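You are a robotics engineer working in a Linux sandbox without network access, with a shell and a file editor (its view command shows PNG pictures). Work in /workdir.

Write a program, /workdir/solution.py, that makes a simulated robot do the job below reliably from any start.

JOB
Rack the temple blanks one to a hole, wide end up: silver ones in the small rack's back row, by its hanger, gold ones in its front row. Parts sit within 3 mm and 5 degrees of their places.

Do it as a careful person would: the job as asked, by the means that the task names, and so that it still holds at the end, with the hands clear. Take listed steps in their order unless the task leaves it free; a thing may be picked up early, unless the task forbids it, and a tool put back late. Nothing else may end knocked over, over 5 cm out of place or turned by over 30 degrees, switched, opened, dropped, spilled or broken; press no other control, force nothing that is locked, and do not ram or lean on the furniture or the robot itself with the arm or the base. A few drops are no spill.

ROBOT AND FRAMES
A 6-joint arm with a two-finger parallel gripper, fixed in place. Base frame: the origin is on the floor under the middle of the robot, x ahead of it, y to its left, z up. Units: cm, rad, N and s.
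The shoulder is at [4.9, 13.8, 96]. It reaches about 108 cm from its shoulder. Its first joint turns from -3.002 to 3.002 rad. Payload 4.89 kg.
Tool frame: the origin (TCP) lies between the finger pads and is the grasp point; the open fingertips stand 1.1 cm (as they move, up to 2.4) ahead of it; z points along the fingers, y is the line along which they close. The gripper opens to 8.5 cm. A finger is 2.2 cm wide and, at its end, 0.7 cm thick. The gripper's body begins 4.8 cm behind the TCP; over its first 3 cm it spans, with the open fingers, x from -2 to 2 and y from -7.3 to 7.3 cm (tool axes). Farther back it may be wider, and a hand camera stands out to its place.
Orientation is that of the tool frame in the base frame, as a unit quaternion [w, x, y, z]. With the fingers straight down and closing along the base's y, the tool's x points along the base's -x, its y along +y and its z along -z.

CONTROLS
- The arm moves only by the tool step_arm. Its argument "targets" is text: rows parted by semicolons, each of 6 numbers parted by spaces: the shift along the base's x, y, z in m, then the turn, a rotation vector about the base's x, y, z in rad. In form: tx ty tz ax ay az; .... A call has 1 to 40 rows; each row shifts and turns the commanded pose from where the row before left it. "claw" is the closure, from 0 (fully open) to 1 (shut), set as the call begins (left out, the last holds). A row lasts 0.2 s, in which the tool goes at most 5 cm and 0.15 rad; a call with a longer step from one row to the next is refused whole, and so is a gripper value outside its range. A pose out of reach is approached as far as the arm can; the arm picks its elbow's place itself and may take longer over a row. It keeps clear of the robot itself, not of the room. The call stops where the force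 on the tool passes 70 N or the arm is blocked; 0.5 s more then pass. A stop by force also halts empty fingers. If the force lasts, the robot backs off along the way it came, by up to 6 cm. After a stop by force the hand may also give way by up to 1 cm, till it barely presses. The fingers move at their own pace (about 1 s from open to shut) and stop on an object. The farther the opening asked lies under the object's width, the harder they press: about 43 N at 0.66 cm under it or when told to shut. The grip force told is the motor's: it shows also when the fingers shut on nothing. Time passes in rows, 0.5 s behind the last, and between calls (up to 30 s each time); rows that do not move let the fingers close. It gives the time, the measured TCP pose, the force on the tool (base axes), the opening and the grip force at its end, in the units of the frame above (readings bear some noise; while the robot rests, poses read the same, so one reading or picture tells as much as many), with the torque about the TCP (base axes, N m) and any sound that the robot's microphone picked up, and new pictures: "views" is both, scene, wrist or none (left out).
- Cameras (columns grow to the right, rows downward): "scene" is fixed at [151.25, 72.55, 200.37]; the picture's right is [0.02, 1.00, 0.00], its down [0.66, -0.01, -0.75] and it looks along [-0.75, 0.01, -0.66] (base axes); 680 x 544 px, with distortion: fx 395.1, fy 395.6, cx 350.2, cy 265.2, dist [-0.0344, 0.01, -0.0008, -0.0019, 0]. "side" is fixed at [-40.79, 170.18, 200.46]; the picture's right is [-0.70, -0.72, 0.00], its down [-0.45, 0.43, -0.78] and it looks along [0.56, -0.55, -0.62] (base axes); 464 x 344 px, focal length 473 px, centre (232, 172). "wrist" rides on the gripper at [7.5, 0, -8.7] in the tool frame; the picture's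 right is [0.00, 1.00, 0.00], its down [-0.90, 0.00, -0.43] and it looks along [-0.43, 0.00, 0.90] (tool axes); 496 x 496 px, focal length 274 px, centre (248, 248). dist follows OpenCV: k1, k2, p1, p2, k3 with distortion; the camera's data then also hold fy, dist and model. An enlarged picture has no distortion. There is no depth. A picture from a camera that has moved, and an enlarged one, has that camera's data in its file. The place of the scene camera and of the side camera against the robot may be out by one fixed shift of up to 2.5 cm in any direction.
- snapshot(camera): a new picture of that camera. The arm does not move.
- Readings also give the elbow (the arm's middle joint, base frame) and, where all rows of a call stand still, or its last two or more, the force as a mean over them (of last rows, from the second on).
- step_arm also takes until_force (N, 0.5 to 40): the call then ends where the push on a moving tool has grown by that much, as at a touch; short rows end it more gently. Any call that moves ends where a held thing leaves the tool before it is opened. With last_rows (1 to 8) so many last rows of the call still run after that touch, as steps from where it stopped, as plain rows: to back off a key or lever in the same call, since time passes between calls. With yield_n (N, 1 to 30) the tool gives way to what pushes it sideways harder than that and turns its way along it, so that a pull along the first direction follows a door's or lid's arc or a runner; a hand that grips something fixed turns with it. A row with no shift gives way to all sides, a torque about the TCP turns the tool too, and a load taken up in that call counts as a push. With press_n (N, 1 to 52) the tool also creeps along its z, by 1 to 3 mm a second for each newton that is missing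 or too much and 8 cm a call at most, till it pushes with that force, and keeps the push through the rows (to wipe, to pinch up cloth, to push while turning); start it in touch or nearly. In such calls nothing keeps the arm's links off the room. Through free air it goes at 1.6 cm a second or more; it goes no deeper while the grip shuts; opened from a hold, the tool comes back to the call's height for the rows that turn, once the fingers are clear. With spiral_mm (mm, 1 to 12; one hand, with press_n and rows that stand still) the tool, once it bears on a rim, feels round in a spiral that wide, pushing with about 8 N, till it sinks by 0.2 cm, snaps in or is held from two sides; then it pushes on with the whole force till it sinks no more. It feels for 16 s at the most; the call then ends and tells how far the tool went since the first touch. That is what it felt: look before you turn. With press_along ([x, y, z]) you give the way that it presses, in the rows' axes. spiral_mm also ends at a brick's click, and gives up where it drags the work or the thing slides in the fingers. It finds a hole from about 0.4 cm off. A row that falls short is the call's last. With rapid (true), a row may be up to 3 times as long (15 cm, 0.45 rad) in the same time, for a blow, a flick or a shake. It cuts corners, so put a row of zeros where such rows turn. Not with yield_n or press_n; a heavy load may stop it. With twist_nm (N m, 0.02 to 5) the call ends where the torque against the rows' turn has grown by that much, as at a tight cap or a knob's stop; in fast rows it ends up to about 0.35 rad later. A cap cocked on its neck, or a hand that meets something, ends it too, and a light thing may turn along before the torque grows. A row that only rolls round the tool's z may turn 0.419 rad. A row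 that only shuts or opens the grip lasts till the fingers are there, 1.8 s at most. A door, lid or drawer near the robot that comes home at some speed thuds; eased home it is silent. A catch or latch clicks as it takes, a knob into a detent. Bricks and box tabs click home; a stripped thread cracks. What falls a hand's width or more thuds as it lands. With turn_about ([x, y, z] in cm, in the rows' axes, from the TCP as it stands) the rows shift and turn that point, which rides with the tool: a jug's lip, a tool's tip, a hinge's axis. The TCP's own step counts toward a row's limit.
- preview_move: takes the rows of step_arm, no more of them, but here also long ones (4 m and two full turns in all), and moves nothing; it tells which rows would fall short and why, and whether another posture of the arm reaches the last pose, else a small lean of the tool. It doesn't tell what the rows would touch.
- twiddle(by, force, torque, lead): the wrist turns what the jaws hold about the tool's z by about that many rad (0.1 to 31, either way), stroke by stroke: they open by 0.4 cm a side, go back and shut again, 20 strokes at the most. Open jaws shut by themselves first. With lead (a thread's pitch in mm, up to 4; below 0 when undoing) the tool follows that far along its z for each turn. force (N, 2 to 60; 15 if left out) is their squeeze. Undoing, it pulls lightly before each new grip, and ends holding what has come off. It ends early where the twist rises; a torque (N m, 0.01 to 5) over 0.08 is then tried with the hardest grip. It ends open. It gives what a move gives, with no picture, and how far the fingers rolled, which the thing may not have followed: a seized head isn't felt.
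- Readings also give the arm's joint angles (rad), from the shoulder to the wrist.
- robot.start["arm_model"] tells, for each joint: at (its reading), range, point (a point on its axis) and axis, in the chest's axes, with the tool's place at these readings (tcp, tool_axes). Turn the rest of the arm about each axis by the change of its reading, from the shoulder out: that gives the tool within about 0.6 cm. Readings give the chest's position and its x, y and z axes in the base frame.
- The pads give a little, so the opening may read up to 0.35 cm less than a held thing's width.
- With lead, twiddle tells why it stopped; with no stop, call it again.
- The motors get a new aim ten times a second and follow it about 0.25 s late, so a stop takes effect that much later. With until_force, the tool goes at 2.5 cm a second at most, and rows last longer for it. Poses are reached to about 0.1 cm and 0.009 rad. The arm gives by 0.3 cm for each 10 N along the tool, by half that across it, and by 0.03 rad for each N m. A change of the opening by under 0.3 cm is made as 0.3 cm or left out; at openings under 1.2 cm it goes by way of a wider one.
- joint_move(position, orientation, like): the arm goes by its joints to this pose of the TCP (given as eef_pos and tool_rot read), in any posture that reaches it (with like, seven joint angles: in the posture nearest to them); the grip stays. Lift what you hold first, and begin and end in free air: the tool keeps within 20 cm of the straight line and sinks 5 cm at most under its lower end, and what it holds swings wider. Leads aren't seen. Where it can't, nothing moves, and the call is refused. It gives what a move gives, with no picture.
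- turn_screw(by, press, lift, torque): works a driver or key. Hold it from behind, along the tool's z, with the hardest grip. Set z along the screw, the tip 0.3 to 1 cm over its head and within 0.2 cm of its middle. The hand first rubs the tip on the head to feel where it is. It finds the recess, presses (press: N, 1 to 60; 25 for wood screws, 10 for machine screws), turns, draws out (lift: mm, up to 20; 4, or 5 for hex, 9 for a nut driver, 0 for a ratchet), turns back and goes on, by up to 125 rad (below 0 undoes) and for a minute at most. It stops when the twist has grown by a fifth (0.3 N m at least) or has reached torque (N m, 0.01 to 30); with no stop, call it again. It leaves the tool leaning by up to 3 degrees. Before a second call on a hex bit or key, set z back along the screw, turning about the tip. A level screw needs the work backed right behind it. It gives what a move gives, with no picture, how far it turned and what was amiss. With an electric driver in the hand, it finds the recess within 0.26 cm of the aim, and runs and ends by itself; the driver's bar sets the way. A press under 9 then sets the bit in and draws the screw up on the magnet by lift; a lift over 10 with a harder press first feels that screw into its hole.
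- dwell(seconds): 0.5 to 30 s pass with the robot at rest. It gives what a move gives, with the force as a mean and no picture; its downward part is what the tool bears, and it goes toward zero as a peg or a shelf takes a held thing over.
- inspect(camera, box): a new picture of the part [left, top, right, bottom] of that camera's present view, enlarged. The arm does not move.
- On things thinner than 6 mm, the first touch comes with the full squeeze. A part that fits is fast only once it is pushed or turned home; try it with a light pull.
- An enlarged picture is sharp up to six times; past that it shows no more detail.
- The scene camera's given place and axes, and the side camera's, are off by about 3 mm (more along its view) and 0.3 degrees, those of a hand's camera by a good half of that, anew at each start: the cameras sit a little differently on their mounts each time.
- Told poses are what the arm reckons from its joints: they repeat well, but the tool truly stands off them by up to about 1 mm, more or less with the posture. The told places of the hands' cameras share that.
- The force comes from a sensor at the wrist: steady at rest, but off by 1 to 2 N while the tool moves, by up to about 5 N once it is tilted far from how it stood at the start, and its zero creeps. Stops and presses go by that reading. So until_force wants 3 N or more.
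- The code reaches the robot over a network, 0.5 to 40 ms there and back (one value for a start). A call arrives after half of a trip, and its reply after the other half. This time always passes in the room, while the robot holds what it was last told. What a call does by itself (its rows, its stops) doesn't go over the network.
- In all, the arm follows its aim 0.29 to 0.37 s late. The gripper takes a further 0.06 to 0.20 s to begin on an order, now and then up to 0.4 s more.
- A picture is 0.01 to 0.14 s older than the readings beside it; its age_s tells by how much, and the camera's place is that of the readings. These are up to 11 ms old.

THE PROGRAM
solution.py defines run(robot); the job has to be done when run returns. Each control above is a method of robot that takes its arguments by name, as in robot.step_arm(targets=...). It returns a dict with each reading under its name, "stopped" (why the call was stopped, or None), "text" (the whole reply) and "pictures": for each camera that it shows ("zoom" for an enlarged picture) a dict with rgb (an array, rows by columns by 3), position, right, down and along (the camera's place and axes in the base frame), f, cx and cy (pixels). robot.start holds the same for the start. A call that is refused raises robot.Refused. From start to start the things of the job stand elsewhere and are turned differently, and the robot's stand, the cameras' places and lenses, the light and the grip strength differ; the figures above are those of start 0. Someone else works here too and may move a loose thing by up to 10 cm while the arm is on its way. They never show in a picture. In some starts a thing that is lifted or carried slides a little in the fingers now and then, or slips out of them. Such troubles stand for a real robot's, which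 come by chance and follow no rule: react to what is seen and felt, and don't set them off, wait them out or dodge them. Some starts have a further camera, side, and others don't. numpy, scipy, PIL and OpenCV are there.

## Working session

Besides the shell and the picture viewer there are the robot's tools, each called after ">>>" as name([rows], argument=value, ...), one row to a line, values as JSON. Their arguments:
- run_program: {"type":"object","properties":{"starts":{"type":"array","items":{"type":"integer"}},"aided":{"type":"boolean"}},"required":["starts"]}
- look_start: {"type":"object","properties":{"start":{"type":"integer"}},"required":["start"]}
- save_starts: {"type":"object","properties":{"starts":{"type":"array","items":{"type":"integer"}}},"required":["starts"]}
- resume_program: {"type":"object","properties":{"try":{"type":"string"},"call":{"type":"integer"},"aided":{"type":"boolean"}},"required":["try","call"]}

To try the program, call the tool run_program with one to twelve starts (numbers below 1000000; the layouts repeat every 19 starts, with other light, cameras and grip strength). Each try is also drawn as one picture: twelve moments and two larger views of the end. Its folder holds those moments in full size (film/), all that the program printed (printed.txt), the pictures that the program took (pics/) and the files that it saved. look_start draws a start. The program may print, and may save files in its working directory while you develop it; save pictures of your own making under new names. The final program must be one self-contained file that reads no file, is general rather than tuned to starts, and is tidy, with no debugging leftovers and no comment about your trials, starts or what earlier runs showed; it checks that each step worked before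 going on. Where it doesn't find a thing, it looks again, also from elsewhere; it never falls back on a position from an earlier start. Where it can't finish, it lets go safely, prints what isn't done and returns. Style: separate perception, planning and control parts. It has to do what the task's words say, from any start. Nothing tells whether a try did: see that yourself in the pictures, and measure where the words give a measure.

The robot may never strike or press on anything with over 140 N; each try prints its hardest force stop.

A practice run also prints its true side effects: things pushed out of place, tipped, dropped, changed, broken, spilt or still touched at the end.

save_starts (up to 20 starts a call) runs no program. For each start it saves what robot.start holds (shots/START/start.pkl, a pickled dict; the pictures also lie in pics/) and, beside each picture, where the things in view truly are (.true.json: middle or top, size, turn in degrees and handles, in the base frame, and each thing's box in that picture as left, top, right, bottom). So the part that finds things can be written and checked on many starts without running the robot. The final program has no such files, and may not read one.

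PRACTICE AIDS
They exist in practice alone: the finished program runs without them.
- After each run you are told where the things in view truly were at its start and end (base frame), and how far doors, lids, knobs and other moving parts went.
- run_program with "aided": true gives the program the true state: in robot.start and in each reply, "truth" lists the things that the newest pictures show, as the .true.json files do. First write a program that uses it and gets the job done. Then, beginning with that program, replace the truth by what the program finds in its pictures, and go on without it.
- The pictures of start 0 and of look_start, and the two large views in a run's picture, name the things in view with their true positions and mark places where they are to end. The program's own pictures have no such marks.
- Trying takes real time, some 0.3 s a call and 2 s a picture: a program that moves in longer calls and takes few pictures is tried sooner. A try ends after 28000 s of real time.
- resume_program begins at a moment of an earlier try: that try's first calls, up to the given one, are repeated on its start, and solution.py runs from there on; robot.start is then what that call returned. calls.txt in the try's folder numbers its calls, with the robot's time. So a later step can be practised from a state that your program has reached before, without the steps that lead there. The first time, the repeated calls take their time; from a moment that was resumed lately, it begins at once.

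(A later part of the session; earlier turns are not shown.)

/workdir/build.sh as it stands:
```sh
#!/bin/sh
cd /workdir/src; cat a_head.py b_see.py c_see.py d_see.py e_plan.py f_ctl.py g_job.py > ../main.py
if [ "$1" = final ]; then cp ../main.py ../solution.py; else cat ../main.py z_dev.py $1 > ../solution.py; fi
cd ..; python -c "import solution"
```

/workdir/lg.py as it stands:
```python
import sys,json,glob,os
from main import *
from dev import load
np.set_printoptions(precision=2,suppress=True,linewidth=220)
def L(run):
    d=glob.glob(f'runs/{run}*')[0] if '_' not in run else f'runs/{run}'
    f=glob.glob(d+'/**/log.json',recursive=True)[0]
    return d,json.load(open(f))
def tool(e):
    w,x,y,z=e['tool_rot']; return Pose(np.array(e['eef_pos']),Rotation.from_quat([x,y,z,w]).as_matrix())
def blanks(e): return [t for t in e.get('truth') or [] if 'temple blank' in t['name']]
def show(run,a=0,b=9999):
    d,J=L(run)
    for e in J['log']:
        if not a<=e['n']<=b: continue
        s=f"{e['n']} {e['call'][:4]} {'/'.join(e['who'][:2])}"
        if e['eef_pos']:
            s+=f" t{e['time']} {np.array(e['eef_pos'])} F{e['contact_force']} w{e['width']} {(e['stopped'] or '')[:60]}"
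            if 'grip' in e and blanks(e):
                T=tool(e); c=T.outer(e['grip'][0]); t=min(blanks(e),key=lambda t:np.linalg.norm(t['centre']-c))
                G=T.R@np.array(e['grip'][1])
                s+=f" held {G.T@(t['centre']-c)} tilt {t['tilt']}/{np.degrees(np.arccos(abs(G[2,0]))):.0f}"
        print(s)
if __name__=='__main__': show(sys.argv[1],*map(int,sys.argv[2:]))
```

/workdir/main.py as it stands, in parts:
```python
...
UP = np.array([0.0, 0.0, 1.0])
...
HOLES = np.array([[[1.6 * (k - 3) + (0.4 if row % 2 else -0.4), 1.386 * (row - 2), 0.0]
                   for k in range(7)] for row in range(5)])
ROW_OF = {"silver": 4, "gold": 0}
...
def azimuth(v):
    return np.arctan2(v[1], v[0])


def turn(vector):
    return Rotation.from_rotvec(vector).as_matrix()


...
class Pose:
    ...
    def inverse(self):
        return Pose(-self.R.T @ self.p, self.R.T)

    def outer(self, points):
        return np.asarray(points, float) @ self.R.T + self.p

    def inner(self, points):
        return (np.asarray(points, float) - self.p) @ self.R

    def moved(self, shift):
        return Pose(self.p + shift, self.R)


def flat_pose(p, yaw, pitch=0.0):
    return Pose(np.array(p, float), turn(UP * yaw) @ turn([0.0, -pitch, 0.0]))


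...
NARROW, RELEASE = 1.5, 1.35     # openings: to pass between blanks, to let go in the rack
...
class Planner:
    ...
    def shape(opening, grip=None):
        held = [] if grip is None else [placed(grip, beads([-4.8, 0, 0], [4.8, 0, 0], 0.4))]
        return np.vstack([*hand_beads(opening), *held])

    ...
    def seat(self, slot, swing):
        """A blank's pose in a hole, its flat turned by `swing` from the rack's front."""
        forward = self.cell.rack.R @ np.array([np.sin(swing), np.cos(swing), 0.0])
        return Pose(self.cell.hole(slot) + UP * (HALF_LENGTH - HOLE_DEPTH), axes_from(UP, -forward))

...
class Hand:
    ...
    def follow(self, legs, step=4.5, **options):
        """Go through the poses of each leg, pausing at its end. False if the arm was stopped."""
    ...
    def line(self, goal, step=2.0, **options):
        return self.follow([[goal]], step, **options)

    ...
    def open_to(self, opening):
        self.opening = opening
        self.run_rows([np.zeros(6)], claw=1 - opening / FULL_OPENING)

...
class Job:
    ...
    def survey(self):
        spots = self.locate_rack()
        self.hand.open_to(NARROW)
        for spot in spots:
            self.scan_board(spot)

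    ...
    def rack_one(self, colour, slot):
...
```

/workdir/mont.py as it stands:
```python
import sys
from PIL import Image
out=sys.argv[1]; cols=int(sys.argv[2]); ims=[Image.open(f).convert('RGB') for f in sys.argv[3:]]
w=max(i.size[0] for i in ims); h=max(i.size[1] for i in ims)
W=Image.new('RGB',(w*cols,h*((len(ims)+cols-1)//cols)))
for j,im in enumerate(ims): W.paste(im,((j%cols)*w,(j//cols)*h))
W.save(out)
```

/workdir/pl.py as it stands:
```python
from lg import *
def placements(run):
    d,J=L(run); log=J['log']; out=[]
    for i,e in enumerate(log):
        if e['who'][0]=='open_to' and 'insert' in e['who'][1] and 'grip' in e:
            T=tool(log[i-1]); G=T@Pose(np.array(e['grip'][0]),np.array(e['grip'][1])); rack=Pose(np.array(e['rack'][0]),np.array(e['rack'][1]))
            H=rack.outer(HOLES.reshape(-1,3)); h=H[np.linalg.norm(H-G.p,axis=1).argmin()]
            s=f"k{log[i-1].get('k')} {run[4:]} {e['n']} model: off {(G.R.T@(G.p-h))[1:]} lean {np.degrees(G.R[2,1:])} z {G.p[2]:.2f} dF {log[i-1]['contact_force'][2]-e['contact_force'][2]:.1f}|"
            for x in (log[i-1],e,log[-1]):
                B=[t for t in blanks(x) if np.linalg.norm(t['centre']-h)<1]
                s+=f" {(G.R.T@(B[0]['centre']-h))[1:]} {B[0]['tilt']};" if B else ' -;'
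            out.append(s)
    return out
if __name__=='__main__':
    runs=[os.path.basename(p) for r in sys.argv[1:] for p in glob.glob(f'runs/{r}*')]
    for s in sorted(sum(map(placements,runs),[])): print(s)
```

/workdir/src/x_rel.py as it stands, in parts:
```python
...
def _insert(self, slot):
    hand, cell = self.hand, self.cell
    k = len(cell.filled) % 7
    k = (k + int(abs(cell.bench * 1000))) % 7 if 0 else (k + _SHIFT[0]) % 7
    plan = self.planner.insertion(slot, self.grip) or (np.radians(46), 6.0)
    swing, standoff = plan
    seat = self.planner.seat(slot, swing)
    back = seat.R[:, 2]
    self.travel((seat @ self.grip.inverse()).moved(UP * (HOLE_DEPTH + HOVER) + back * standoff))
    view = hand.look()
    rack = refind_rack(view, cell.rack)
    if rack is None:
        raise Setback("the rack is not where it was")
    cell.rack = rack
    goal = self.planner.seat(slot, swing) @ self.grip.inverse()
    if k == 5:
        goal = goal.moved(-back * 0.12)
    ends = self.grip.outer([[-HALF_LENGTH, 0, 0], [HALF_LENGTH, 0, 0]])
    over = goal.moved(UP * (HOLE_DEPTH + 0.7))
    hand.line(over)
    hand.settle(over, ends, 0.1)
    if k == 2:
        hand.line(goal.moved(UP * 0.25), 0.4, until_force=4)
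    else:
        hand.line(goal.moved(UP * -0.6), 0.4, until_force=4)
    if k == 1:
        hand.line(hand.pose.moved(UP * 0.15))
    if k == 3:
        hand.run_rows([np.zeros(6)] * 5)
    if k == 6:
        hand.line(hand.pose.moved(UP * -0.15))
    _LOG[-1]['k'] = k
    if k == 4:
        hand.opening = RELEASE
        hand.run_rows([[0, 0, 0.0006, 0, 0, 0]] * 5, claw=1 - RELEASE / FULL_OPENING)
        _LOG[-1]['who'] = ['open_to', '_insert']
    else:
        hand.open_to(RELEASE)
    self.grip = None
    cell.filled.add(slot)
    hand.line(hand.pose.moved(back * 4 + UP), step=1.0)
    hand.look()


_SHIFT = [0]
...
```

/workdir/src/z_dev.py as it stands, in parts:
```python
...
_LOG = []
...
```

```bash
cd /workdir && python - <<'E'
from pl import *
for p in sorted(glob.glob('runs/008*')):
    run=os.path.basename(p); d,J=L(run); log=J['log']
    for i,e in enumerate(log):
        if e['who'][0]=='open_to' and 'insert' in e['who'][1] and 'grip' in e:
            T=tool(log[i-1]); G=T@Pose(np.array(e['grip'][0]),np.array(e['grip'][1])); rack=Pose(np.array(e['rack'][0]),np.array(e['rack'][1]))
            H=rack.outer(HOLES.reshape(-1,3)); h=H[np.linalg.norm(H-G.p,axis=1).argmin()]
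            seq=[]
            for x in log[i:]:
                B=[t for t in blanks(x) if np.linalg.norm(t['centre']-h)<0.9]
                if B:
                    o=G.R.T@(B[0]['centre']-h); s=f"{B[0]['tilt']}:{o[2]:+.2f}/{o[1]:+.1f}"
                    if not seq or seq[-1][1]!=s: seq.append((x['n'],s,x['who'][0]))
                    last=x['n']
            if seq and int(seq[0][1].split(':')[0])<=1: print(run[-2:],e['n'],f"lean {np.degrees(G.R[2,2]):.1f}",seq,'last seen',last)
E
```

```text
21 21 lean -0.1 [(21, '0:-0.05/-0.0', 'open_to'), (94, '7:+0.74/+0.1', '_insert')] last seen 221
22 20 lean -0.0 [(20, '0:-0.15/+0.1', 'open_to'), (176, '0:-0.15/-0.0', 'open_to')] last seen 290
25 71 lean -0.2 [(71, '0:-0.20/-0.0', 'open_to')] last seen 214
32 47 lean 0.1 [(47, '0:+0.08/-0.0', 'open_to')] last seen 251
32 163 lean -0.2 [(163, '0:+0.15/-0.1', 'open_to')] last seen 251
34 32 lean -0.1 [(32, '1:-0.14/-0.1', 'open_to')] last seen 183
35 95 lean -0.3 [(95, '0:-0.17/-0.0', 'open_to')] last seen 187
37 47 lean -0.1 [(47, '0:-0.12/-0.0', 'open_to')] last seen 172
37 138 lean -0.4 [(138, '1:-0.21/-0.1', 'open_to')] last seen 172
```

```bash
cd /workdir && python - <<'E'
import re
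s=open('src/x_rel.py').read()
a=s.index("    k = len(cell.filled) % 7"); b=s.index("    plan = self.planner.insertion")
s=s[:a]+"    k = (len(cell.filled) + _SHIFT[0]) % 4\n"+s[b:]
s=s.replace("    if k == 5:\n        goal = goal.moved(-back * 0.12)\n","")
a=s.index("    if k == 2:"); b=s.index("    self.grip = None\n    cell.filled")
s=s[:a]+'''    if k == 0:
        hand.open_to(0.66)
    hand.line(goal.moved(UP * -0.6), 0.4, until_force=3)
    _LOG[-1]['k'] = k
    for w in ([1.35], [0.68, 1.0, 1.35], [0.76, 1.08, 1.4], [0.85, 1.35])[k]:
        hand.open_to(w)
    _LOG[-1]['done'] = k
'''+s[b:]
open('src/x_rel.py','w').write(s)
E
./build.sh x_rel.py
cat > rel.py <<'E'
from lg import *
import collections
rows=collections.defaultdict(list)
for p in sorted(glob.glob(f'runs/{sys.argv[1]}*')):
    run=os.path.basename(p); d,J=L(run); log=J['log']
    for i,e in enumerate(log):
        if 'k' in e:
            T=tool(e); G=T@Pose(np.array(e['grip'][0]),np.array(e['grip'][1])); rack=Pose(np.array(e['rack'][0]),np.array(e['rack'][1]))
            H=rack.outer(HOLES.reshape(-1,3)); h=H[np.linalg.norm(H-G.p,axis=1).argmin()]
            j=next(j for j in range(i,len(log)) if 'done' in log[j])
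            def st(x):
                B=[t for t in blanks(x) if np.linalg.norm(t['centre']-h)<1]
                return (B[0]['tilt'],G.R.T@(B[0]['centre']-h)) if B else None
            S=[st(x) for x in log[i:j+1]]
            fin=next((s for s in map(st,log[j+1:j+30]) if s),None)
            t='>'.join(str(s[0]) if s else '?' for s in S)
            rows[e['k']].append(f"{t}:"+(f"{fin[0]}({fin[1][2]:+.1f}/{fin[1][1]:+.1f})" if fin else '?'))
            if len(sys.argv)>2 and len(rows[e['k']])<3: print(e['k'],[(x['width'],x['gripper_force'],x['contact_force'][2],x['time']) for x in log[i-1:j+1]])
for k in sorted(rows): print(k,' '.join(rows[k]))
E
```

```text
(no output)
```

>>> run_program(starts=[26,33,35], aided=true)

```text
start 26: the program ran to its end; ended at 233 s after 133 calls; force stops 0; side effects: none; picture: runs/009_start26/film.png
truly, at the start (base frame, cm): silver temple blank middle [32.3, 66.5, 78.1], turned -28.0 degrees; gold temple blank middle [34.7, 64.9, 78.1], turned -25.0 degrees; gold temple blank middle [37.8, 63.4, 78.1], turned -28.0 degrees; silver temple blank middle [40.6, 62.2, 78.1], turned -26.0 degrees; gold temple blank middle [43.3, 60.5, 78.1], turned -26.0 degrees; silver temple blank middle [46.5, 59.2, 78.1], turned -28.0 degrees; silver temple blank middle [49.1, 57.9, 78.1], turned -25.0 degrees; gold temple blank middle [64.7, 35.7, 78.1], turned -56.0 degrees; silver temple blank middle [66.3, 32.6, 78.1], turned -59.0 degrees; gold temple blank middle [68.0, 30.0, 78.1], turned -57.0 degrees; silver temple blank middle [69.9, 27.5, 78.1], turned -57.0 degrees; silver temple blank middle [71.4, 24.4, 78.1], turned -59.0 degrees; gold temple blank middle [73.2, 22.1, 78.1], turned -56.0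 degrees; gold temple blank middle [75.0, 19.1, 78.1], turned -59.0 degrees; ribbed board middle [69.8, 27.3, 77.0], turned -58.0 degrees
truly, at the end (base frame, cm): silver temple blank middle [64.4, 50.1, 83.2], turned -97.0 degrees; gold temple blank middle [40.1, 57.6, 78.4], turned -116.0 degrees; gold temple blank middle [37.8, 63.4, 78.1], turned -28.0 degrees; silver temple blank middle [62.5, 51.4, 83.2], turned -96.0 degrees; gold temple blank middle [43.3, 60.5, 78.1], turned -26.0 degrees; silver temple blank middle [59.9, 54.7, 83.2], turned -97.0 degrees; silver temple blank middle [58.0, 55.9, 83.2], turned -96.0 degrees; gold temple blank middle [64.7, 35.7, 78.1], turned -56.0 degrees; silver temple blank middle [64.8, 49.1, 83.2], turned -96.0 degrees; gold temple blank middle [68.0, 30.0, 78.1], turned -57.0 degrees; silver temple blank middle [61.8, 52.3, 83.2], turned -95.0 degrees; silver temple blank middle [61.0, 53.5, 83.2], turned -99.0 degrees; gold temple blank middle [73.2, 22.1, 78.1], turned -56.0 degrees; gold temple blank middle [75.0, 19.1, 78.1], turned -59.0 degrees; ribbed board middle [40.6, 62.1, 77.0], turned -27.0 degrees; small coating rack middle [60.6, 50.8, 91.2], turned -45.0 degrees

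    _run(spy)
    ~~~~^^^^^
  File "solution.py", line 1028, in run
    Job(robot).do()
    ~~~~~~~~~~~~~^^
  File "solution.py", line 1017, in do
    self.rack_one(colour, (row, place))
    ~~~~~~~~~~~~~^^^^^^^^^^^^^^^^^^^^^^
  File "solution.py", line 1011, in rack_one
    self.insert(slot)
    ~~~~~~~~~~~^^^^^^
  File "solution.py", line 1117, in _insert
    self.travel((seat @ self.grip.inverse()).moved(UP * (HOLE_DEPTH + HOVER) + back * standoff))
    ~~~~~~~~~~~^^^^^^^^^^^^^^^^^^^^^^^^^^^^^^^^^^^^^^^^^^^^^^^^^^^^^^^^^^^^^^^^^^^^^^^^^^^^^^^^^
  File "solution.py", line 885, in travel
    raise Setback("the arm was stopped on its way")
<run_path>.Setback: the arm was stopped on its way

calls 133 sim 233.2 real 364

start 33: the program ran to its end; ended at 438 s after 240 calls; force stops 0; side effects: none; picture: runs/009_start33/film.png
truly, at the start (base frame, cm): silver temple blank middle [36.7, 63.1, 78.1], turned -33.0 degrees; gold temple blank middle [39.0, 61.4, 78.1], turned -29.0 degrees; gold temple blank middle [42.0, 59.6, 78.1], turned -33.0 degrees; silver temple blank middle [44.7, 58.2, 78.1], turned -31.0 degrees; gold temple blank middle [47.3, 56.3, 78.1], turned -31.0 degrees; silver temple blank middle [50.3, 54.8, 78.1], turned -33.0 degrees; silver temple blank middle [52.8, 53.3, 78.1], turned -29.0 degrees; gold temple blank middle [74.3, 32.0, 78.1], turned -52.0 degrees; silver temple blank middle [76.1, 29.0, 78.1], turned -55.0 degrees; gold temple blank middle [78.1, 26.6, 78.1], turned -53.0 degrees; silver temple blank middle [80.1, 24.2, 78.1], turned -53.0 degrees; silver temple blank middle [81.8, 21.2, 78.1], turned -55.0 degrees; gold temple blank middle [83.8, 19.1, 78.1], turned -51.0 degrees; gold temple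 blank middle [85.9, 16.2, 78.1], turned -55.0 degrees
truly, at the end (base frame, cm): silver temple blank middle [69.1, 38.4, 83.2], turned -96.0 degrees; gold temple blank middle [65.1, 34.5, 83.2], turned -101.0 degrees; gold temple blank middle [63.3, 35.7, 83.2], turned -101.0 degrees; silver temple blank middle [67.5, 39.3, 83.2], turned -90.0 degrees; gold temple blank middle [62.1, 36.9, 83.1], turned -105.0 degrees; silver temple blank middle [66.8, 40.7, 83.2], turned -97.0 degrees; silver temple blank middle [65.6, 41.8, 83.2], turned -95.0 degrees; gold temple blank middle [61.7, 37.9, 83.2], turned -100.0 degrees; silver temple blank middle [64.5, 42.9, 83.2], turned -95.0 degrees; gold temple blank middle [60.6, 38.9, 83.2], turned -101.0 degrees; silver temple blank middle [63.1, 44.4, 83.2], turned -95.0 degrees; silver temple blank middle [61.6, 45.3, 83.2], turned -96.0 degrees; gold temple blank middle [59.5, 40.1, 83.2], turned -102.0 degrees; gold temple blank middle [57.6, 41.4, 83.2], turned -100.0 degrees; small coating rack middle [64.2, 40.2, 91.2], turned -45.0 degrees; ribbed board middle [44.7, 58.1, 77.0], turned -31.0 degrees
calls 240 sim None real 709

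start 35: the program ran to its end; ended at 375 s after 200 calls; force stops 0; side effects: none; picture: runs/009_start35/film.png
truly, at the start (base frame, cm): silver temple blank middle [32.3, 61.2, 78.1], turned -18.0 degrees; gold temple blank middle [34.9, 60.0, 78.1], turned -14.0 degrees; gold temple blank middle [38.3, 59.2, 78.1], turned -18.0 degrees; silver temple blank middle [41.3, 58.5, 78.1], turned -16.0 degrees; gold temple blank middle [44.3, 57.3, 78.1], turned -15.0 degrees; silver temple blank middle [47.6, 56.6, 78.1], turned -18.0 degrees; silver temple blank middle [50.4, 55.8, 78.1], turned -14.0 degrees; gold temple blank middle [69.8, 35.0, 78.1], turned -56.0 degrees; silver temple blank middle [71.3, 31.9, 78.1], turned -59.0 degrees; gold temple blank middle [73.1, 29.4, 78.1], turned -58.0 degrees; silver temple blank middle [74.9, 26.8, 78.1], turned -57.0 degrees; silver temple blank middle [76.4, 23.7, 78.1], turned -60.0 degrees; gold temple blank middle [78.2, 21.4, 78.1], turned -56.0 degrees; gold temple blank middle [80.0, 18.4, 78.1], turned -60.0 degrees
truly, at the end (base frame, cm): silver temple blank middle [69.0, 45.5, 83.2], turned -95.0 degrees; gold temple blank middle [65.1, 41.5, 83.2], turned -101.0 degrees; gold temple blank middle [63.3, 42.9, 83.2], turned -101.0 degrees; gold temple blank middle [62.9, 43.9, 83.2], turned -100.0 degrees; silver temple blank middle [66.8, 47.8, 83.2], turned -95.0 degrees; silver temple blank middle [65.6, 48.9, 83.2], turned -95.0 degrees; gold temple blank middle [61.0, 45.1, 83.2], turned -101.0 degrees; silver temple blank middle [64.5, 50.0, 83.2], turned -97.0 degrees; gold temple blank middle [59.9, 46.2, 83.2], turned -100.0 degrees; silver temple blank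 middle [63.4, 51.2, 83.2], turned -96.0 degrees; silver temple blank middle [61.6, 52.4, 83.2], turned -96.0 degrees; gold temple blank middle [58.7, 47.3, 83.1], turned -105.0 degrees; gold temple blank middle [57.6, 48.4, 83.2], turned -102.0 degrees; small coating rack middle [64.2, 47.2, 91.2], turned -45.0 degrees; ribbed board middle [41.3, 58.4, 77.0], turned -16.0 degrees; ribbed board middle [74.8, 26.7, 77.0], turned -58.0 degrees
calls 200 sim None real 596
```

```bash
cd /workdir && python rel.py 009 v
```

```text
0 [(0.69, 0.0, -1.6, 26.5), (0.75, 1.2, -1.6, 29.7), (1.32, 0.2, -1.4, 31.0)]
1 [(0.75, 29.0, -1.3, 48.4), (0.75, 28.3, -1.4, 51.5), (0.69, 0.1, -1.3, 53.0), (0.99, 0.1, -1.3, 54.5), (1.41, 0.1, -1.3, 55.9)]
2 [(0.75, 28.8, -1.3, 75.2), (0.75, 29.0, -0.6, 79.1), (0.75, 0.3, -1.1, 80.6), (1.05, 0.1, -1.0, 82.1), (1.44, 0.1, -1.0, 83.6)]
3 [(0.75, 28.4, -1.6, 101.7), (0.75, 28.8, -0.3, 105.7), (0.93, 0.0, -0.8, 107.1), (1.32, 0.1, -0.8, 108.2)]
0 [(0.72, 0.1, -1.3, 126.8), (0.75, 0.3, -1.7, 130.7), (1.35, 0.0, -1.8, 131.7)]
1 [(0.75, 28.5, -1.3, 166.4), (0.75, 28.8, -0.2, 170.4), (0.72, 0.1, -0.9, 171.8), (1.05, 0.0, -1.0, 173.3), (1.32, 0.1, -0.9, 174.8)]
2 [(0.75, 28.5, -1.5, 211.8), (0.75, 28.6, -0.3, 215.7), (0.75, 0.4, -0.9, 217.2), (1.05, 0.1, -1.0, 218.7), (1.44, 0.0, -0.8, 220.2)]
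3 [(0.76, 26.9, -2.3, 28.3), (0.76, 26.8, -2.1, 32.2), (0.92, 0.0, -2.0, 33.6), (1.32, 0.0, -2.2, 34.6)]
0 5>6:6(+0.3/-0.0) 3>4:4(-0.3/-0.1) 4>4:4(+0.5/-0.0) 4>4:4(+0.5/+0.1) 10>10:10(+0.6/+0.0) 7>7:7(+0.5/+0.0) 5>5:5(+0.5/+0.1) 4>4:4(+0.5/-0.0) 5>5:5(+0.5/+0.1) 10>10:10(+0.5/+0.0)
1 ?>4>4>4:4(+0.4/-0.0) 0>6>6>6:6(-0.3/+0.0) 0>5>5>5:5(+0.5/-0.0) 0>5>5>5:5(+0.5/+0.0) ?>3>3>3:3(-0.2/+0.0) 0>4>4>4:4(-0.2/+0.0) 0>3>3>3:3(+0.5/+0.1) 0>5>5>5:5(-0.3/+0.1) ?>4>4>4:4(+0.4/-0.1)
2 0>5>5>5:5(+0.4/+0.0) 0>5>5>5:5(+0.4/+0.0) 0>2>2>2:2(-0.1/-0.0) 0>4>4>4:4(-0.1/+0.0) 0>3>3>3:3(-0.2/-0.1) 0>3>3>3:3(-0.2/-0.0) 0>3>3>3:3(+0.5/+0.0) 0>4>4>4:4(+0.5/+0.0)
3 0>0>0:0(+0.0/-0.2) 0>5>5:5(-0.2/-0.0) 0>5>5:5(+0.6/-0.0) 0>4>4:4(+0.6/+0.1) 1>6>6:6(-0.2/-0.0) 0>5>5:5(-0.2/-0.0) 1>0>5:5(-0.2/-0.0) 0>3>3:3(+0.5/+0.0)
```

```bash
cd /workdir && python - <<'E'
from lg import *
for p in sorted(glob.glob('runs/00[89]*')):
    run=os.path.basename(p); d,J=L(run); log=J['log']; R=[]
    for i,e in enumerate(log):
        if 'k' in e and not (run[:3]=='009' and e['k']==0) and not (run[:3]=='008' and e['k']==5):
            T=tool(e); G=T@Pose(np.array(e['grip'][0]),np.array(e['grip'][1])); rack=Pose(np.array(e['rack'][0]),np.array(e['rack'][1]))
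            H=rack.outer(HOLES.reshape(-1,3)); h=H[np.linalg.norm(H-G.p,axis=1).argmin()]
            def st(x):
                B=[t for t in blanks(x) if np.linalg.norm(t['centre']-h)<1]
                return (B[0]['tilt'],G.R.T@(B[0]['centre']-h)) if B else None
            a=st(e); b=next((s for s in map(st,log[i+3:i+20]) if s),None)
            if a and b and a[0]==0: R.append((a[1][2],b[1][2],b[0],(G.R.T@(G.p-h))[2],np.degrees(G.R[2,2])))
    if len(R)<4: continue
    R=np.array(R); pos=(R[:,1]>0.25)&(R[:,2]>1); neg=(R[:,1]<0)&(R[:,2]>1)
    tip=R[:,1]-np.where(pos,1,-1)*5.2*np.sin(np.radians(R[:,2]))
    print(run,f"pre {R[:,0].mean():+.2f} model {R[:,3].mean():+.2f} rim+ {R[pos,1].mean():+.2f} rim- {R[neg,1].mean():+.2f}", 'tipmove+',(tip-R[:,0])[pos],'-',(tip-R[:,0])[neg],'lean+',R[pos,4].round(1),'-',R[neg,4].round(1))
E
```

```text
008_start22 pre +0.03 model +0.00 rim+ +0.47 rim- -0.28 tipmove+ [-0.07 -0.06 -0.03  0.05] - [ 0.07  0.08  0.12 -0.03] lean+ [ 0.3  0.1 -0.2 -0. ] - [-0.  -0.1  0.2 -0. ]
008_start25 pre +0.06 model +0.02 rim+ +0.48 rim- -0.26 tipmove+ [ 0.04 -0.05 -0.15] - [ 0.06  0.05 -0.03  0.11  0.02] lean+ [ 0.  -0.3 -0.3] - [ 0.1  0.1  0.   0.4 -0.1]
008_start26 pre +0.02 model -0.01 rim+ +0.37 rim- -0.29 tipmove+ [-0.05  0.05  0.05 -0.07  0.04] - [ 0.06 -0.04 -0.03 -0.03  0.06] lean+ [-0.1  0.  -0.3  0.  -0. ] - [-0.2 -0.2  0.   0.  -0.1]
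008_start28 pre +0.03 model +0.02 rim+ +0.44 rim- -0.30 tipmove+ [-0.05] - [ 0.15  0.06 -0.03] lean+ [-0.3] - [-0.  -0.3 -0.1]
008_start31 pre +0.09 model -0.01 rim+ +0.51 rim- -0.23 tipmove+ [ 0.04 -0.05 -0.03] - [-0.03 -0.04] lean+ [ 0.  -0.2 -0.1] - [0.  0.1]
008_start32 pre +0.15 model +0.02 rim+ +0.48 rim- -0.26 tipmove+ [-0.14 -0.04 -0.05  0.04] - [-0.04 -0.04  0.06] lean+ [-0.3 -0.1  0.1 -0.1] - [-0.1  0.2 -0.1]
008_start33 pre +0.06 model -0.00 rim+ +0.45 rim- -0.24 tipmove+ [ 0.04 -0.12 -0.04] - [ 0.07 -0.02  0.06 -0.05  0.05] lean+ [ 0.  -0.1 -0. ] - [-0.2 -0.1 -0.1  0.1 -0. ]
008_start34 pre +0.05 model +0.01 rim+ +0.48 rim- -0.20 tipmove+ [-0.05 -0.14 -0.15] - [-0.02  0.08] lean+ [-0.1 -0.2  0.4] - [-0.2 -0.1]
008_start35 pre +0.18 model -0.01 rim+ +0.44 rim- -0.23 tipmove+ [-0.06 -0.23 -0.15 -0.15  0.02] - [-0.04 -0.14  0.04 -0.05  0.04] lean+ [-0.4 -0.4  0.2  0.   0.1] - [-0.1  0.1 -0.4 -0.2 -0.1]
008_start37 pre +0.08 model +0.03 rim+ +0.53 rim- -0.17 tipmove+ [ 0.05 -0.22 -0.14 -0.05 -0.06] - [-0.03  0.05  0.06] lean+ [ 0.2 -0.4 -0.2 -0.3  0.2] - [-0.3  0.  -0.2]
009_start26 pre +0.05 model +0.01 rim+ +0.42 rim- -0.35 tipmove+ [-0.05 -0.05] - [0.05] lean+ [-0.1 -0.1] - [0.2]
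009_start33 pre +0.13 model +0.01 rim+ +0.55 rim- -0.17 tipmove+ [-0.06 -0.05 -0.05  0.05] - [ 0.05  0.08  0.05 -0.04] lean+ [-0.3 -0.2 -0.2  0.2] - [ 0.1 -0.4 -0.  -0.1]
009_start35 pre +0.14 model -0.00 rim+ +0.48 rim- -0.20 tipmove+ [0.04 0.03 0.05 0.04] - [ 0.06 -0.04  0.15  0.06] lean+ [ 0.1 -0.1 -0.2 -0. ] - [ 0.2  0.   0.1 -0. ]
```

```bash
cd /workdir && python - <<'E'
s=open('src/x_rel.py').read()
a=s.index("    if k == 0:"); b=s.index("    _LOG[-1]['done']")
s=s[:a]+'''    seat = self.planner.seat(slot, swing)
    theta = np.radians((2.5, 3, 3.5, 4)[k]); sign = 1 if slot[0] == 4 else -1
    side = seat.R[:, 1] * sign
    R = turn(np.cross(UP, side) * theta) @ seat.R
    final = Pose(seat.p + side * 0.23, R) @ self.grip.inverse()
    hand.follow([[goal.moved(UP * 3.5), final.moved(UP * 0.5), final.moved(UP * -0.6)]], 0.4, until_force=3)
    _LOG[-1]['k'] = k
    hand.open_to(1.35)
'''+s[b:]
s+='''

def _do(self):
    self.survey()
    for colour, row in ROW_OF.items():
        for place in reversed(range(HOLES.shape[1])):
            try:
                self.rack_one(colour, (row, place))
            except Setback as e:
                print(e); self.grip = None; self.hand.open_to(NARROW)
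Job.do = _do
'''
open('src/x_rel.py','w').write(s)
s=open('rel.py').read()
s=s.replace('''f"{fin[0]}({fin[1][2]:+.1f}/{fin[1][1]:+.1f})"''','''f"{fin[0]}({fin[1][2]:+.2f}/{fin[1][1]:+.2f})"''')
s=s.replace("t='>'.join(str(s[0]) if s else '?' for s in S)","t=f'{S[0][0]}({S[0][1][2]:+.2f}/{S[0][1][1]:+.2f})' if S[0] else '?'")
open('rel.py','w').write(s)
E
./build.sh x_rel.py
```

```text
(no output)
```

>>> run_program(starts=[33,35], aided=true)

```text
start 33: the program ran to its end; ended at 407 s after 214 calls; force stops 0; side effects: none; picture: runs/010_start33/film.png
truly, at the start (base frame, cm): silver temple blank middle [36.7, 63.1, 78.1], turned -33.0 degrees; gold temple blank middle [39.0, 61.4, 78.1], turned -29.0 degrees; gold temple blank middle [42.0, 59.6, 78.1], turned -33.0 degrees; silver temple blank middle [44.7, 58.2, 78.1], turned -31.0 degrees; gold temple blank middle [47.3, 56.3, 78.1], turned -31.0 degrees; silver temple blank middle [50.3, 54.8, 78.1], turned -33.0 degrees; silver temple blank middle [52.8, 53.3, 78.1], turned -29.0 degrees; gold temple blank middle [74.3, 32.0, 78.1], turned -52.0 degrees; silver temple blank middle [76.1, 29.0, 78.1], turned -55.0 degrees; gold temple blank middle [78.1, 26.6, 78.1], turned -53.0 degrees; silver temple blank middle [80.1, 24.2, 78.1], turned -53.0 degrees; silver temple blank middle [81.8, 21.2, 78.1], turned -55.0 degrees; gold temple blank middle [83.8, 19.1, 78.1], turned -51.0 degrees; gold temple blank middle [85.9, 16.2, 78.1], turned -55.0 degrees
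truly, at the end (base frame, cm): silver temple blank middle [68.8, 38.8, 83.2], turned -94.0 degrees; gold temple blank middle [64.7, 34.3, 83.2], turned -100.0 degrees; gold temple blank middle [63.6, 35.4, 83.2], turned -101.0 degrees; silver temple blank middle [67.6, 39.9, 83.2], turned -95.0 degrees; gold temple blank middle [62.6, 36.6, 83.2], turned -100.0 degrees; silver temple blank middle [66.5, 41.0, 83.2], turned -95.0 degrees; silver temple blank middle [65.4, 42.1, 83.2], turned -95.0 degrees; gold temple blank middle [61.3, 37.7, 83.2], turned -100.0 degrees; silver temple blank middle [64.2, 43.3, 83.2], turned -96.0 degrees; gold temple blank middle [60.2, 38.8, 83.2], turned -100.0 degrees; silver temple blank middle [63.1, 44.4, 83.2], turned -96.0 degrees; silver temple blank middle [62.0, 45.5, 83.2], turned -95.0 degrees; gold temple blank middle [59.0, 39.9, 83.2], turned -100.0 degrees; gold temple blank middle [57.9, 41.1, 83.2], turned -100.0 degrees; small coating rack middle [64.2, 40.2, 91.2], turned -45.0 degrees; ribbed board middle [44.7, 58.1, 77.0], turned -31.0 degrees
calls 214 sim None real 496

start 35: the program ran to its end; ended at 348 s after 185 calls; force stops 0; side effects: none; picture: runs/010_start35/film.png
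truly, at the start (base frame, cm): silver temple blank middle [32.3, 61.2, 78.1], turned -18.0 degrees; gold temple blank middle [34.9, 60.0, 78.1], turned -14.0 degrees; gold temple blank middle [38.3, 59.2, 78.1], turned -18.0 degrees; silver temple blank middle [41.3, 58.5, 78.1], turned -16.0 degrees; gold temple blank middle [44.3, 57.3, 78.1], turned -15.0 degrees; silver temple blank middle [47.6, 56.6, 78.1], turned -18.0 degrees; silver temple blank middle [50.4, 55.8, 78.1], turned -14.0 degrees; gold temple blank middle [69.8, 35.0, 78.1], turned -56.0 degrees; silver temple blank middle [71.3, 31.9, 78.1], turned -59.0 degrees; gold temple blank middle [73.1, 29.4, 78.1], turned -58.0 degrees; silver temple blank middle [74.9, 26.8, 78.1], turned -57.0 degrees; silver temple blank middle [76.4, 23.7, 78.1], turned -60.0 degrees; gold temple blank middle [78.2, 21.4, 78.1], turned -56.0 degrees; gold temple blank middle [80.0, 18.4, 78.1], turned -60.0 degrees
truly, at the end (base frame, cm): silver temple blank middle [68.7, 45.8, 83.2], turned -95.0 degrees; gold temple blank middle [64.7, 41.3, 83.2], turned -100.0 degrees; gold temple blank middle [63.6, 42.5, 83.2], turned -101.0 degrees; silver temple blank middle [67.5, 46.9, 83.2], turned -95.0 degrees; gold temple blank middle [62.4, 43.6, 83.2], turned -100.0 degrees; silver temple blank middle [66.5, 48.1, 83.2], turned -95.0 degrees; silver temple blank middle [65.3, 49.2, 83.2], turned -95.0 degrees; gold temple blank middle [61.4, 44.8, 83.2], turned -100.0 degrees; silver temple blank middle [64.2, 50.3, 83.2], turned -95.0 degrees; gold temple blank middle [60.2, 45.9, 83.2], turned -101.0 degrees; silver temple blank middle [63.1, 51.5, 83.2], turned -95.0 degrees; silver temple blank middle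 [62.0, 52.6, 83.2], turned -95.0 degrees; gold temple blank middle [59.0, 47.0, 83.2], turned -100.0 degrees; gold temple blank middle [57.9, 48.1, 83.2], turned -99.0 degrees; small coating rack middle [64.2, 47.2, 91.2], turned -45.0 degrees; ribbed board middle [41.3, 58.4, 77.0], turned -16.0 degrees
calls 185 sim None real 434
```

```bash
cd /workdir && python rel.py 010
```

```text
0 3(+0.06/+0.18):3(+0.07/+0.28) 3(+0.07/+0.16):3(+0.08/+0.26) 2(+0.01/-0.20):2(+0.01/-0.20) 2(+0.04/-0.24):2(+0.04/-0.24) 3(+0.14/+0.23):3(+0.14/+0.23) 2(+0.10/+0.19):3(+0.10/+0.19) 3(+0.22/-0.27):3(+0.12/-0.25) 2(+0.11/-0.21):2(+0.10/-0.31)
1 3(+0.06/+0.24):3(+0.06/+0.24) 3(-0.07/+0.15):5(+0.04/+0.24) 3(+0.17/-0.24):3(+0.17/-0.24) 3(+0.21/+0.19):3(+0.21/+0.19) 3(+0.07/+0.27):3(+0.07/+0.27) 3(+0.17/-0.30):3(+0.17/-0.30) 3(+0.18/-0.22):5(-0.03/-0.32)
2 4(+0.04/+0.23):4(+0.04/+0.23) 3(+0.05/-0.25):4(+0.15/-0.27) 4(+0.06/-0.15):5(+0.14/-0.27) 4(+0.07/+0.26):4(+0.07/+0.26) 4(-0.11/+0.15):5(-0.01/+0.24) 4(+0.07/-0.21):4(+0.07/-0.21)
3 4(+0.01/+0.29):4(+0.01/+0.29) 4(+0.11/+0.27):4(+0.11/+0.27) 4(-0.00/-0.27):4(+0.09/-0.29) 4(+0.14/-0.21):5(+0.12/-0.31) 4(+0.12/+0.23):4(+0.12/+0.23) 4(+0.14/-0.25):4(+0.12/-0.35) 4(+0.17/-0.16):5(+0.05/-0.24)
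```

```bash
cd /workdir && cat > slip.py <<'E'
from lg import *
for p in sorted(sum([glob.glob(f'runs/{r}*') for r in sys.argv[1:]],[])):
    run=os.path.basename(p); d,J=L(run); log=J['log']; prev=None; n=0
    for i,e in enumerate(log):
        if 'grip' not in e or not e['eef_pos']: 
            if 'grip' not in e: prev=None
            continue
        if e['who'][0]=='open_to' or not blanks(e): continue
        T=tool(e); c=T.outer(e['grip'][0]); t=min(blanks(e),key=lambda t:np.linalg.norm(t['centre']-c))
        G=T.R@np.array(e['grip'][1]); o=G.T@(t['centre']-c); dt=t['tilt']-np.degrees(np.arccos(abs(G[2,0])))
        n+=prev is None
        ref=np.zeros(3) if prev is None else prev
        unseen=np.linalg.norm(o)>6 and e['width']>0.3
        if not unseen and (np.linalg.norm(o-ref)>0.3 or e['width']<0.3):
            print(run[2:3],run[-2:],e['n'],'/'.join(e['who'][:2]),'w',e['width'],'off',o.round(1),'dtilt %.0f'%dt,(e['stopped'] or '')[:90], t['centre'] if e['width']<0.3 else '')
        if not unseen: prev=o
        elif prev is None: prev=np.zeros(3)
    print(run,'holds',n)
E
python slip.py 008 009_start26 | cut -c1-210
```

```text
008_start21 holds 18
008_start22 holds 25
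008_start25 holds 17
008_start26 holds 16
8 28 78 travel/_insert w 0.0 off [ 1.6  8.4 -9.1] dtilt -29 stopped in row 15: the held thing left the tool; the commanded pose is now the measured on [65.6, 48.9, 83.2]
008_start28 holds 6
8 29 15 _pick/rack_one w 0.0 off [ 0.1 -0.6 -3.9] dtilt 0 stopped in row 4: the held thing left the tool; the commanded pose is now the measured one [49.9, 47.6, 78.1]
008_start29 holds 1
8 31 124 _pick/rack_one w 0.0 off [ 0.1  0.  -3.8] dtilt 0 stopped in row 4: the held thing left the tool; the commanded pose is now the measured one [67.1, 37.2, 78.1]
008_start31 holds 10
8 32 76 _pick/rack_one w 0.78 off [ 0.  -0.  -1.9] dtilt -20  
8 32 80 _insert/rack_one w 0.78 off [-1.6 -0.9 -0.7] dtilt 8 stopped in row 13: the force on the tool changed by as much as was asked; the commanded po 
8 32 131 _pick/rack_one w 0.78 off [0.1 0.1 0.3] dtilt 0  
8 32 179 _pick/rack_one w 0.78 off [ 0.1 -0.   0.3] dtilt 0  
8 32 180 travel/_insert w 0.78 off [ 0.   0.1 -0. ] dtilt 2  
008_start32 holds 21
008_start33 holds 18
8 34 27 _pick/rack_one w 0.77 off [ 0.1 -0.1  0.3] dtilt 0  
8 34 64 _pick/rack_one w 0.77 off [ 0.  -0.   0.3] dtilt 0  
8 34 77 _pick/rack_one w 0.77 off [ 0.1 -0.1  0.3] dtilt 0  
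8 34 78 travel/_insert w 0.77 off [ 0.3 -0.  -0. ] dtilt -0  
8 34 90 _pick/rack_one w 0.77 off [ 0.  -0.1  0.3] dtilt 0  
8 34 91 travel/_insert w 0.77 off [0.2 0.  0.1] dtilt -0  
8 34 104 travel/_insert w 0.77 off [ 0.2 -0.  -0.2] dtilt 2  
8 34 115 _pick/rack_one w 0.77 off [ 0.1 -0.   0.3] dtilt 0  
8 34 128 _pick/rack_one w 0.77 off [ 0.1 -0.   0.3] dtilt 0  
8 34 167 _pick/rack_one w 0.38 off [-0.1 -0.1  0.3] dtilt 0  
008_start34 holds 14
8 35 166 _pick/rack_one w 0.76 off [ 0.2 -0.   0.3] dtilt 0  
008_start35 holds 14
008_start37 holds 12
9 26 20 _insert/rack_one w 0.75 off [-1.1  0.   0.3] dtilt 5 stopped in row 14: the force on the tool changed by as much as was asked; the commanded po 
9 26 77 _insert/rack_one w 0.75 off [ 0.3 -0.1 -0.3] dtilt 3 stopped in row 17: the force on the tool changed by as much as was asked; the commanded po 
9 26 133 travel/_insert w 0.0 off [-3.5  4.7 -3. ] dtilt 49 stopped in row 7: the held thing left the tool; the commanded pose is now the measured one [40.1, 57.6, 78.4]
009_start26 holds 10
```

```bash
cd /workdir && cat > ins.py <<'E'
from lg import *
for run in sys.argv[1:]:
    d,J=L(run); log=J['log']; s=run+': '
    for i,e in enumerate(log):
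        if 'k' in e:
            T=tool(e); G=T@Pose(np.array(e['grip'][0]),np.array(e['grip'][1]))
            if abs(G.p[2]-83.1)>0.35: s+=f"[{e['n']} k{e['k']} z{G.p[2]:.1f} w{e['width']} {(e['stopped'] or '')[:45]}] "
    print(s)
E
python ins.py 008_start21 008_start25 008_start32 008_start34 008_start22; python lg.py 008_start37 168 173 | cut -c1-150;  python lg.py 008_start32 74 82 | cut -c1-170; python lg.py 008_start34 165 174 | cut -c1-170
```

```text
008_start21: [33 k2 z83.5 w0.76 ] [46 k3 z84.8 w0.76 ] [58 k4 z84.8 w0.76 stopped in row 13: the force on the tool chan] [70 k5 z84.8 w0.76 stopped in row 14: the force on the tool chan] [92 k6 z84.8 w0.76 ] [113 k0 z88.2 w0.76 stopped in row 5: the force on the tool chang] [126 k1 z83.5 w0.76 ] [138 k2 z84.8 w0.76 stopped in row 13: the force on the tool chan] [151 k3 z84.7 w0.76 ] [163 k4 z84.8 w0.76 stopped in row 13: the force on the tool chan] [175 k5 z84.7 w0.76 stopped in row 13: the force on the tool chan] 
008_start25: [33 k6 z84.8 w0.76 ] [45 k0 z88.1 w0.76 stopped in row 5: the force on the tool chang] [70 k2 z83.5 w0.76 ] [168 k2 z83.5 w0.76 ] [211 k4 z88.4 w0.76 stopped in row 4: the force on the tool chang] 
008_start32: [59 k2 z83.6 w0.78 ] [81 k3 z84.8 w0.78 ] [183 k2 z84.1 w0.78 stopped in row 15: the force on the tool chan] 
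008_start34: [56 k0 z84.6 w0.77 stopped in row 13: the force on the tool chan] [69 k1 z84.7 w0.77 ] [82 k2 z83.5 w0.77 ] [107 k4 z88.0 w0.77 stopped in row 4: the force on the tool chang] [133 k6 z84.6 w0.77 ] [146 k0 z84.7 w0.77 stopped in row 13: the force on the tool chan] 
008_start22: [106 k2 z83.5 w0.78 ] [175 k6 z84.7 w0.78 ] [196 k0 z84.8 w0.78 stopped in row 13: the force on the tool chan] [240 k2 z83.5 w0.78 ] 
168 step travel/_pick t312.8 [67.45 32.4  83.41] F[1.0, 0.4, -0.2] w1.35 
169 snap look/_pick
170 step feel/_pick t315.6 [67.84 32.73 79.36] F[1.6, 0.3, 1.7] w1.35 stopped in row 11: the force on the tool changed by as much 
171 step feel/_pick t316.6 [67.83 32.72 79.36] F[1.7, 0.7, 1.3] w1.35 stopped in row 2: the force on the tool changed by as much a
172 step _pick/rack_one t318.9 [67.79 32.62 83.3 ] F[0.8, -0.1, 0.1] w1.35 
74 step feel/_pick t133.3 [50.19 44.24 79.74] F[0.1, 0.5, 0.1] w1.49 
75 step open_to/_pick t134.8 [50.19 44.24 79.74] F[0.3, 0.5, 0.7] w0.78 
76 step _pick/rack_one t136.2 [50.24 44.23 83.73] F[0.2, 0.5, -0.3] w0.78  held [ 0.03 -0.02 -1.91] tilt 70/90
77 step travel/_insert t141.4 [60.17 46.99 95.69] F[-0.5, 1.9, -0.9] w0.78  held [ 0.11 -0.05 -2.04] tilt 20/0
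78 snap look/_insert
79 step _insert/rack_one t143.3 [66.07 46.49 94.53] F[-0.4, 1.8, -0.4] w0.78  held [ 0.07 -0.05 -2.04] tilt 20/0
80 step _insert/rack_one t146.4 [66.11 46.53 90.25] F[0.4, 1.6, 1.0] w0.78 stopped in row 13: the force on the tool changed by as much  held [-1.57 -0.93 -0.74] tilt 8/0
81 step _insert/rack_one t148.1 [66.11 46.53 90.26] F[0.2, 1.5, 0.2] w0.78  held [-1.58 -0.93 -0.74] tilt 8/0
82 step open_to/_insert t149.2 [66.1  46.53 90.28] F[-0.3, 1.6, -0.4] w1.33  held [-1.6  -1.03 -0.76] tilt 8/0
165 step feel/_pick t300.5 [83.63 20.38 79.57] F[-1.1, 0.1, 1.2] w1.36 
166 step open_to/_pick t301.9 [83.62 20.38 79.58] F[-0.8, 0.2, 1.0] w0.38 
167 step _pick/rack_one t303.4 [83.65 20.4  83.66] F[-0.2, 1.2, 0.1] w0.38  held [-0.11 -0.06  0.28] tilt 90/90
168 step travel/lay t309.1 [82.93 19.19 83.56] F[-1.1, 1.4, 0.6] w0.38  held [0.04 0.06 0.28] tilt 90/90
169 step feel/lay t311.6 [82.85 19.14 79.67] F[0.2, 0.0, 0.7] w0.38  held [-0.04  0.09  0.27] tilt 90/90
170 step open_to/lay t312.6 [82.85 19.14 79.67] F[0.2, -0.3, 0.7] w1.47  held [-0.04  0.09  0.17] tilt 90/90
171 step lay/rack_one t314.1 [82.83 19.16 83.65] F[-1.0, 0.1, 0.1] w1.47 
172 step travel/_pick t315.8 [79.96 14.6  83.63] F[-1.3, 1.5, 2.2] w1.47 
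173 snap look/_pick
174 step feel/_pick t318.6 [80.05 14.56 79.48] F[-1.7, 0.5, 2.1] w1.47 
```

```bash
cd /workdir && python - <<'E'
from lg import *
for run,ns in (('008_start21',(21,46,58,70,113,138)),('008_start22',(175,196)),('008_start25',(33,45,211)),('008_start34',(56,69,107,133,146))):
    d,J=L(run); log=J['log']
    rk=[t for e in log for t in (e.get('truth') or []) if 'small coating' in t['name']]
    print(run,'offset',np.array(log[-1]['offset']),'rack true',rk[0]['centre'],rk[-1]['centre'],'overview est',next(np.array(e['rack'][0]) for e in log if 'rack' in e))
    for n in ns:
        i=n-1
        while log[i]['call']!='snapshot': i-=1
        e=log[i+1]; T=tool(e); G=T@Pose(np.array(e['grip'][0]),np.array(e['grip'][1])); t=min(blanks(e),key=lambda t:np.linalg.norm(t['centre']-G.p))
        rack=Pose(np.array(e['rack'][0]),np.array(e['rack'][1]))
        print('  ',n,'held',G.R.T@(t['centre']-G.p),t['tilt'],'rack est',rack.p,'%.1f'%np.degrees(azimuth(rack.R[:,0])),[(t['centre'],t['yaw']) for t in e['truth'] if 'small coating' in t['name']])
E
```

```text
008_start21 offset [-0.06  0.07  0.08] rack true [71.2, 40.2, 91.2] [71.0, 40.1, 91.2] overview est [70.73 39.54 82.97]
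   21 held [-0.07  0.03 -0.02] 0 rack est [70.87 39.57 83.08] -44.9 [([71.2, 40.2, 91.2], -45.0)]
   46 held [ 0.05  0.1  -0.04] 0 rack est [70.9  39.52 83.08] -45.0 [([71.2, 40.2, 91.2], -45.0)]
   58 held [0.04 0.08 0.09] 1 rack est [70.87 39.54 83.09] -45.0 [([71.2, 40.2, 91.2], -45.0)]
   70 held [0.05 0.01 0.02] 1 rack est [70.86 39.55 83.12] -45.1 [([71.2, 40.2, 91.2], -45.0)]
   113 held [ 0.    0.05 -0.15] 3 rack est [70.67 39.54 83.13] -44.4 [([71.0, 40.1, 91.2], -44.0)]
   138 held [0.08 0.09 0.14] 0 rack est [70.61 39.47 83.11] -44.4 [([71.0, 40.1, 91.2], -44.0)]
008_start22 offset [0.06 0.02 0.18] rack true [60.6, 57.8, 91.2] [60.6, 57.8, 91.2] overview est [60.06 57.18 82.92]
   175 held [0.05 0.   0.09] 0 rack est [60.21 57.29 82.99] -45.2 [([60.6, 57.8, 91.2], -45.0)]
   196 held [0.06 0.03 0.07] 0 rack est [60.2  57.26 82.98] -45.5 [([60.6, 57.8, 91.2], -45.0)]
008_start25 offset [ 0.11 -0.14  0.19] rack true [57.1, 47.2, 91.2] [57.1, 47.2, 91.2] overview est [56.64 46.72 83.1 ]
   33 held [0.04 0.   0.09] 0 rack est [56.76 46.8  83.08] -45.2 [([57.1, 47.2, 91.2], -45.0)]
   45 held [ 0.07 -0.02 -0.28] 1 rack est [56.76 46.77 83.07] -45.1 [([57.1, 47.2, 91.2], -45.0)]
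   211 held [ 0.04 -0.01  0.09] 0 rack est [56.65 46.74 83.15] -45.2 [([57.1, 47.2, 91.2], -45.0)]
008_start34 offset [-0.08 -0.06 -0.02] rack true [64.2, 47.2, 91.2] [64.2, 47.2, 91.2] overview est [63.58 46.84 82.83]
   56 held [ 0.24 -0.03 -0.03] 0 rack est [63.82 46.7  82.96] -44.7 [([64.2, 47.2, 91.2], -45.0)]
   69 held [0.2  0.   0.04] 0 rack est [63.81 46.7  82.98] -44.7 [([64.2, 47.2, 91.2], -45.0)]
   107 held [ 0.23 -0.04 -0.13] 2 rack est [63.78 46.66 82.94] -44.6 [([64.2, 47.2, 91.2], -45.0)]
   133 held [ 0.24 -0.05  0.13] 0 rack est [63.82 46.68 82.94] -44.7 [([64.2, 47.2, 91.2], -45.0)]
   146 held [ 0.24 -0.02  0.08] 0 rack est [63.83 46.68 82.95] -44.7 [([64.2, 47.2, 91.2], -45.0)]
```

```bash
cd /workdir && python - <<'E'
from lg import *
import collections
names=collections.Counter()
for p in sorted(glob.glob('runs/00[789]*')):
    run=os.path.basename(p); d,J=L(run); log=J['log']; first={}; out=[]
    for e in log:
        for t in e.get('truth') or []:
            if 'temple blank' in t['name']: continue
            c=np.array(t.get('centre') or t.get('top')); L_=first.setdefault(t['name'],[])
            dd=[np.linalg.norm(c-x) for x in L_]
            if not dd or min(dd)>0.6:
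                L_.append(c)
                if dd and min(dd)<12: out.append((e['n'],t['name'],c,round(min(dd),1)))
    rk=first['small coating rack'][0]; R=flat_pose(rk,-np.pi/4)
    for k,v in first.items(): names[k]+=1
    print(run,out,'strip',[R.inner(c)[:2].round(0).tolist() for c in first.get('steel strip',[])][:3],'boards',[R.inner(c)[:2].round(0).tolist() for c in first['ribbed board']])
print(names)
E
```

```text
007_start20 [(11, 'steel strip', array([ 32.5, 117.3,  76.1]), np.float64(2.3))] strip [[-62.0, 15.0], [-62.0, 17.0]] boards [[21.0, -1.0], [-25.0, -5.0]]
007_start7 [] strip [] boards [[23.0, -10.0], [-22.0, -6.0]]
008_start21 [(52, 'steel strip', array([39.5, 96.1, 76.1]), np.float64(2.3))] strip [[-62.0, 15.0], [-62.0, 17.0]] boards [[-25.0, -7.0], [22.0, -8.0]]
008_start22 [] strip [] boards [[22.0, -4.0], [-24.0, -8.0]]
008_start25 [] strip [[-62.0, 15.0]] boards [[22.0, -7.0], [-25.0, -6.0]]
008_start26 [] strip [] boards [[23.0, -10.0], [-22.0, -6.0]]
008_start28 [] strip [] boards [[23.0, -5.0], [-23.0, -9.0]]
008_start29 [] strip [] boards [[-25.0, -7.0], [23.0, -0.0]]
008_start31 [] strip [] boards [[24.0, -10.0], [-23.0, -9.0]]
008_start32 [] strip [[-62.0, 15.0]] boards [[-24.0, -7.0], [22.0, -5.0]]
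008_start33 [] strip [[-62.0, 15.0]] boards [[-26.0, -1.0], [23.0, -0.0]]
008_start34 [] strip [[-62.0, 15.0]] boards [[-24.0, -10.0], [23.0, -8.0]]
008_start35 [] strip [] boards [[-24.0, -8.0], [22.0, -7.0]]
008_start37 [] strip [] boards [[23.0, -1.0], [-26.0, -4.0]]
009_start26 [] strip [] boards [[23.0, -10.0], [-22.0, -6.0]]
009_start33 [(11, 'steel strip', array([32.5, 96.1, 76.1]), np.float64(2.4))] strip [[-62.0, 15.0], [-62.0, 17.0]] boards [[-26.0, -1.0], [23.0, -0.0]]
009_start35 [] strip [] boards [[-24.0, -8.0], [22.0, -7.0]]
Counter({'small coating rack': 17, 'ribbed board': 17, 'sponge': 16, 'steel strip': 7, 'stained cotton rag': 6, 'pen': 2, 'hand brush': 1})
```

```bash
cd /workdir && python mont.py tmp.png 3 runs/008_start28/pics/002_wrist.png runs/008_start22/pics/002_wrist.png runs/008_start34/pics/002_wrist.png runs/008_start21/pics/002_wrist.png runs/008_start31/pics/002_wrist.png runs/008_start37/pics/002_wrist.png; ls runs/008_start28/pics | head -12
```

```text
000_scene.json
000_scene.png
000_side.json
000_side.png
000_wrist.json
000_wrist.png
002_wrist.json
002_wrist.png
003_zoom.json
003_zoom.png
007_wrist.json
007_wrist.png
```

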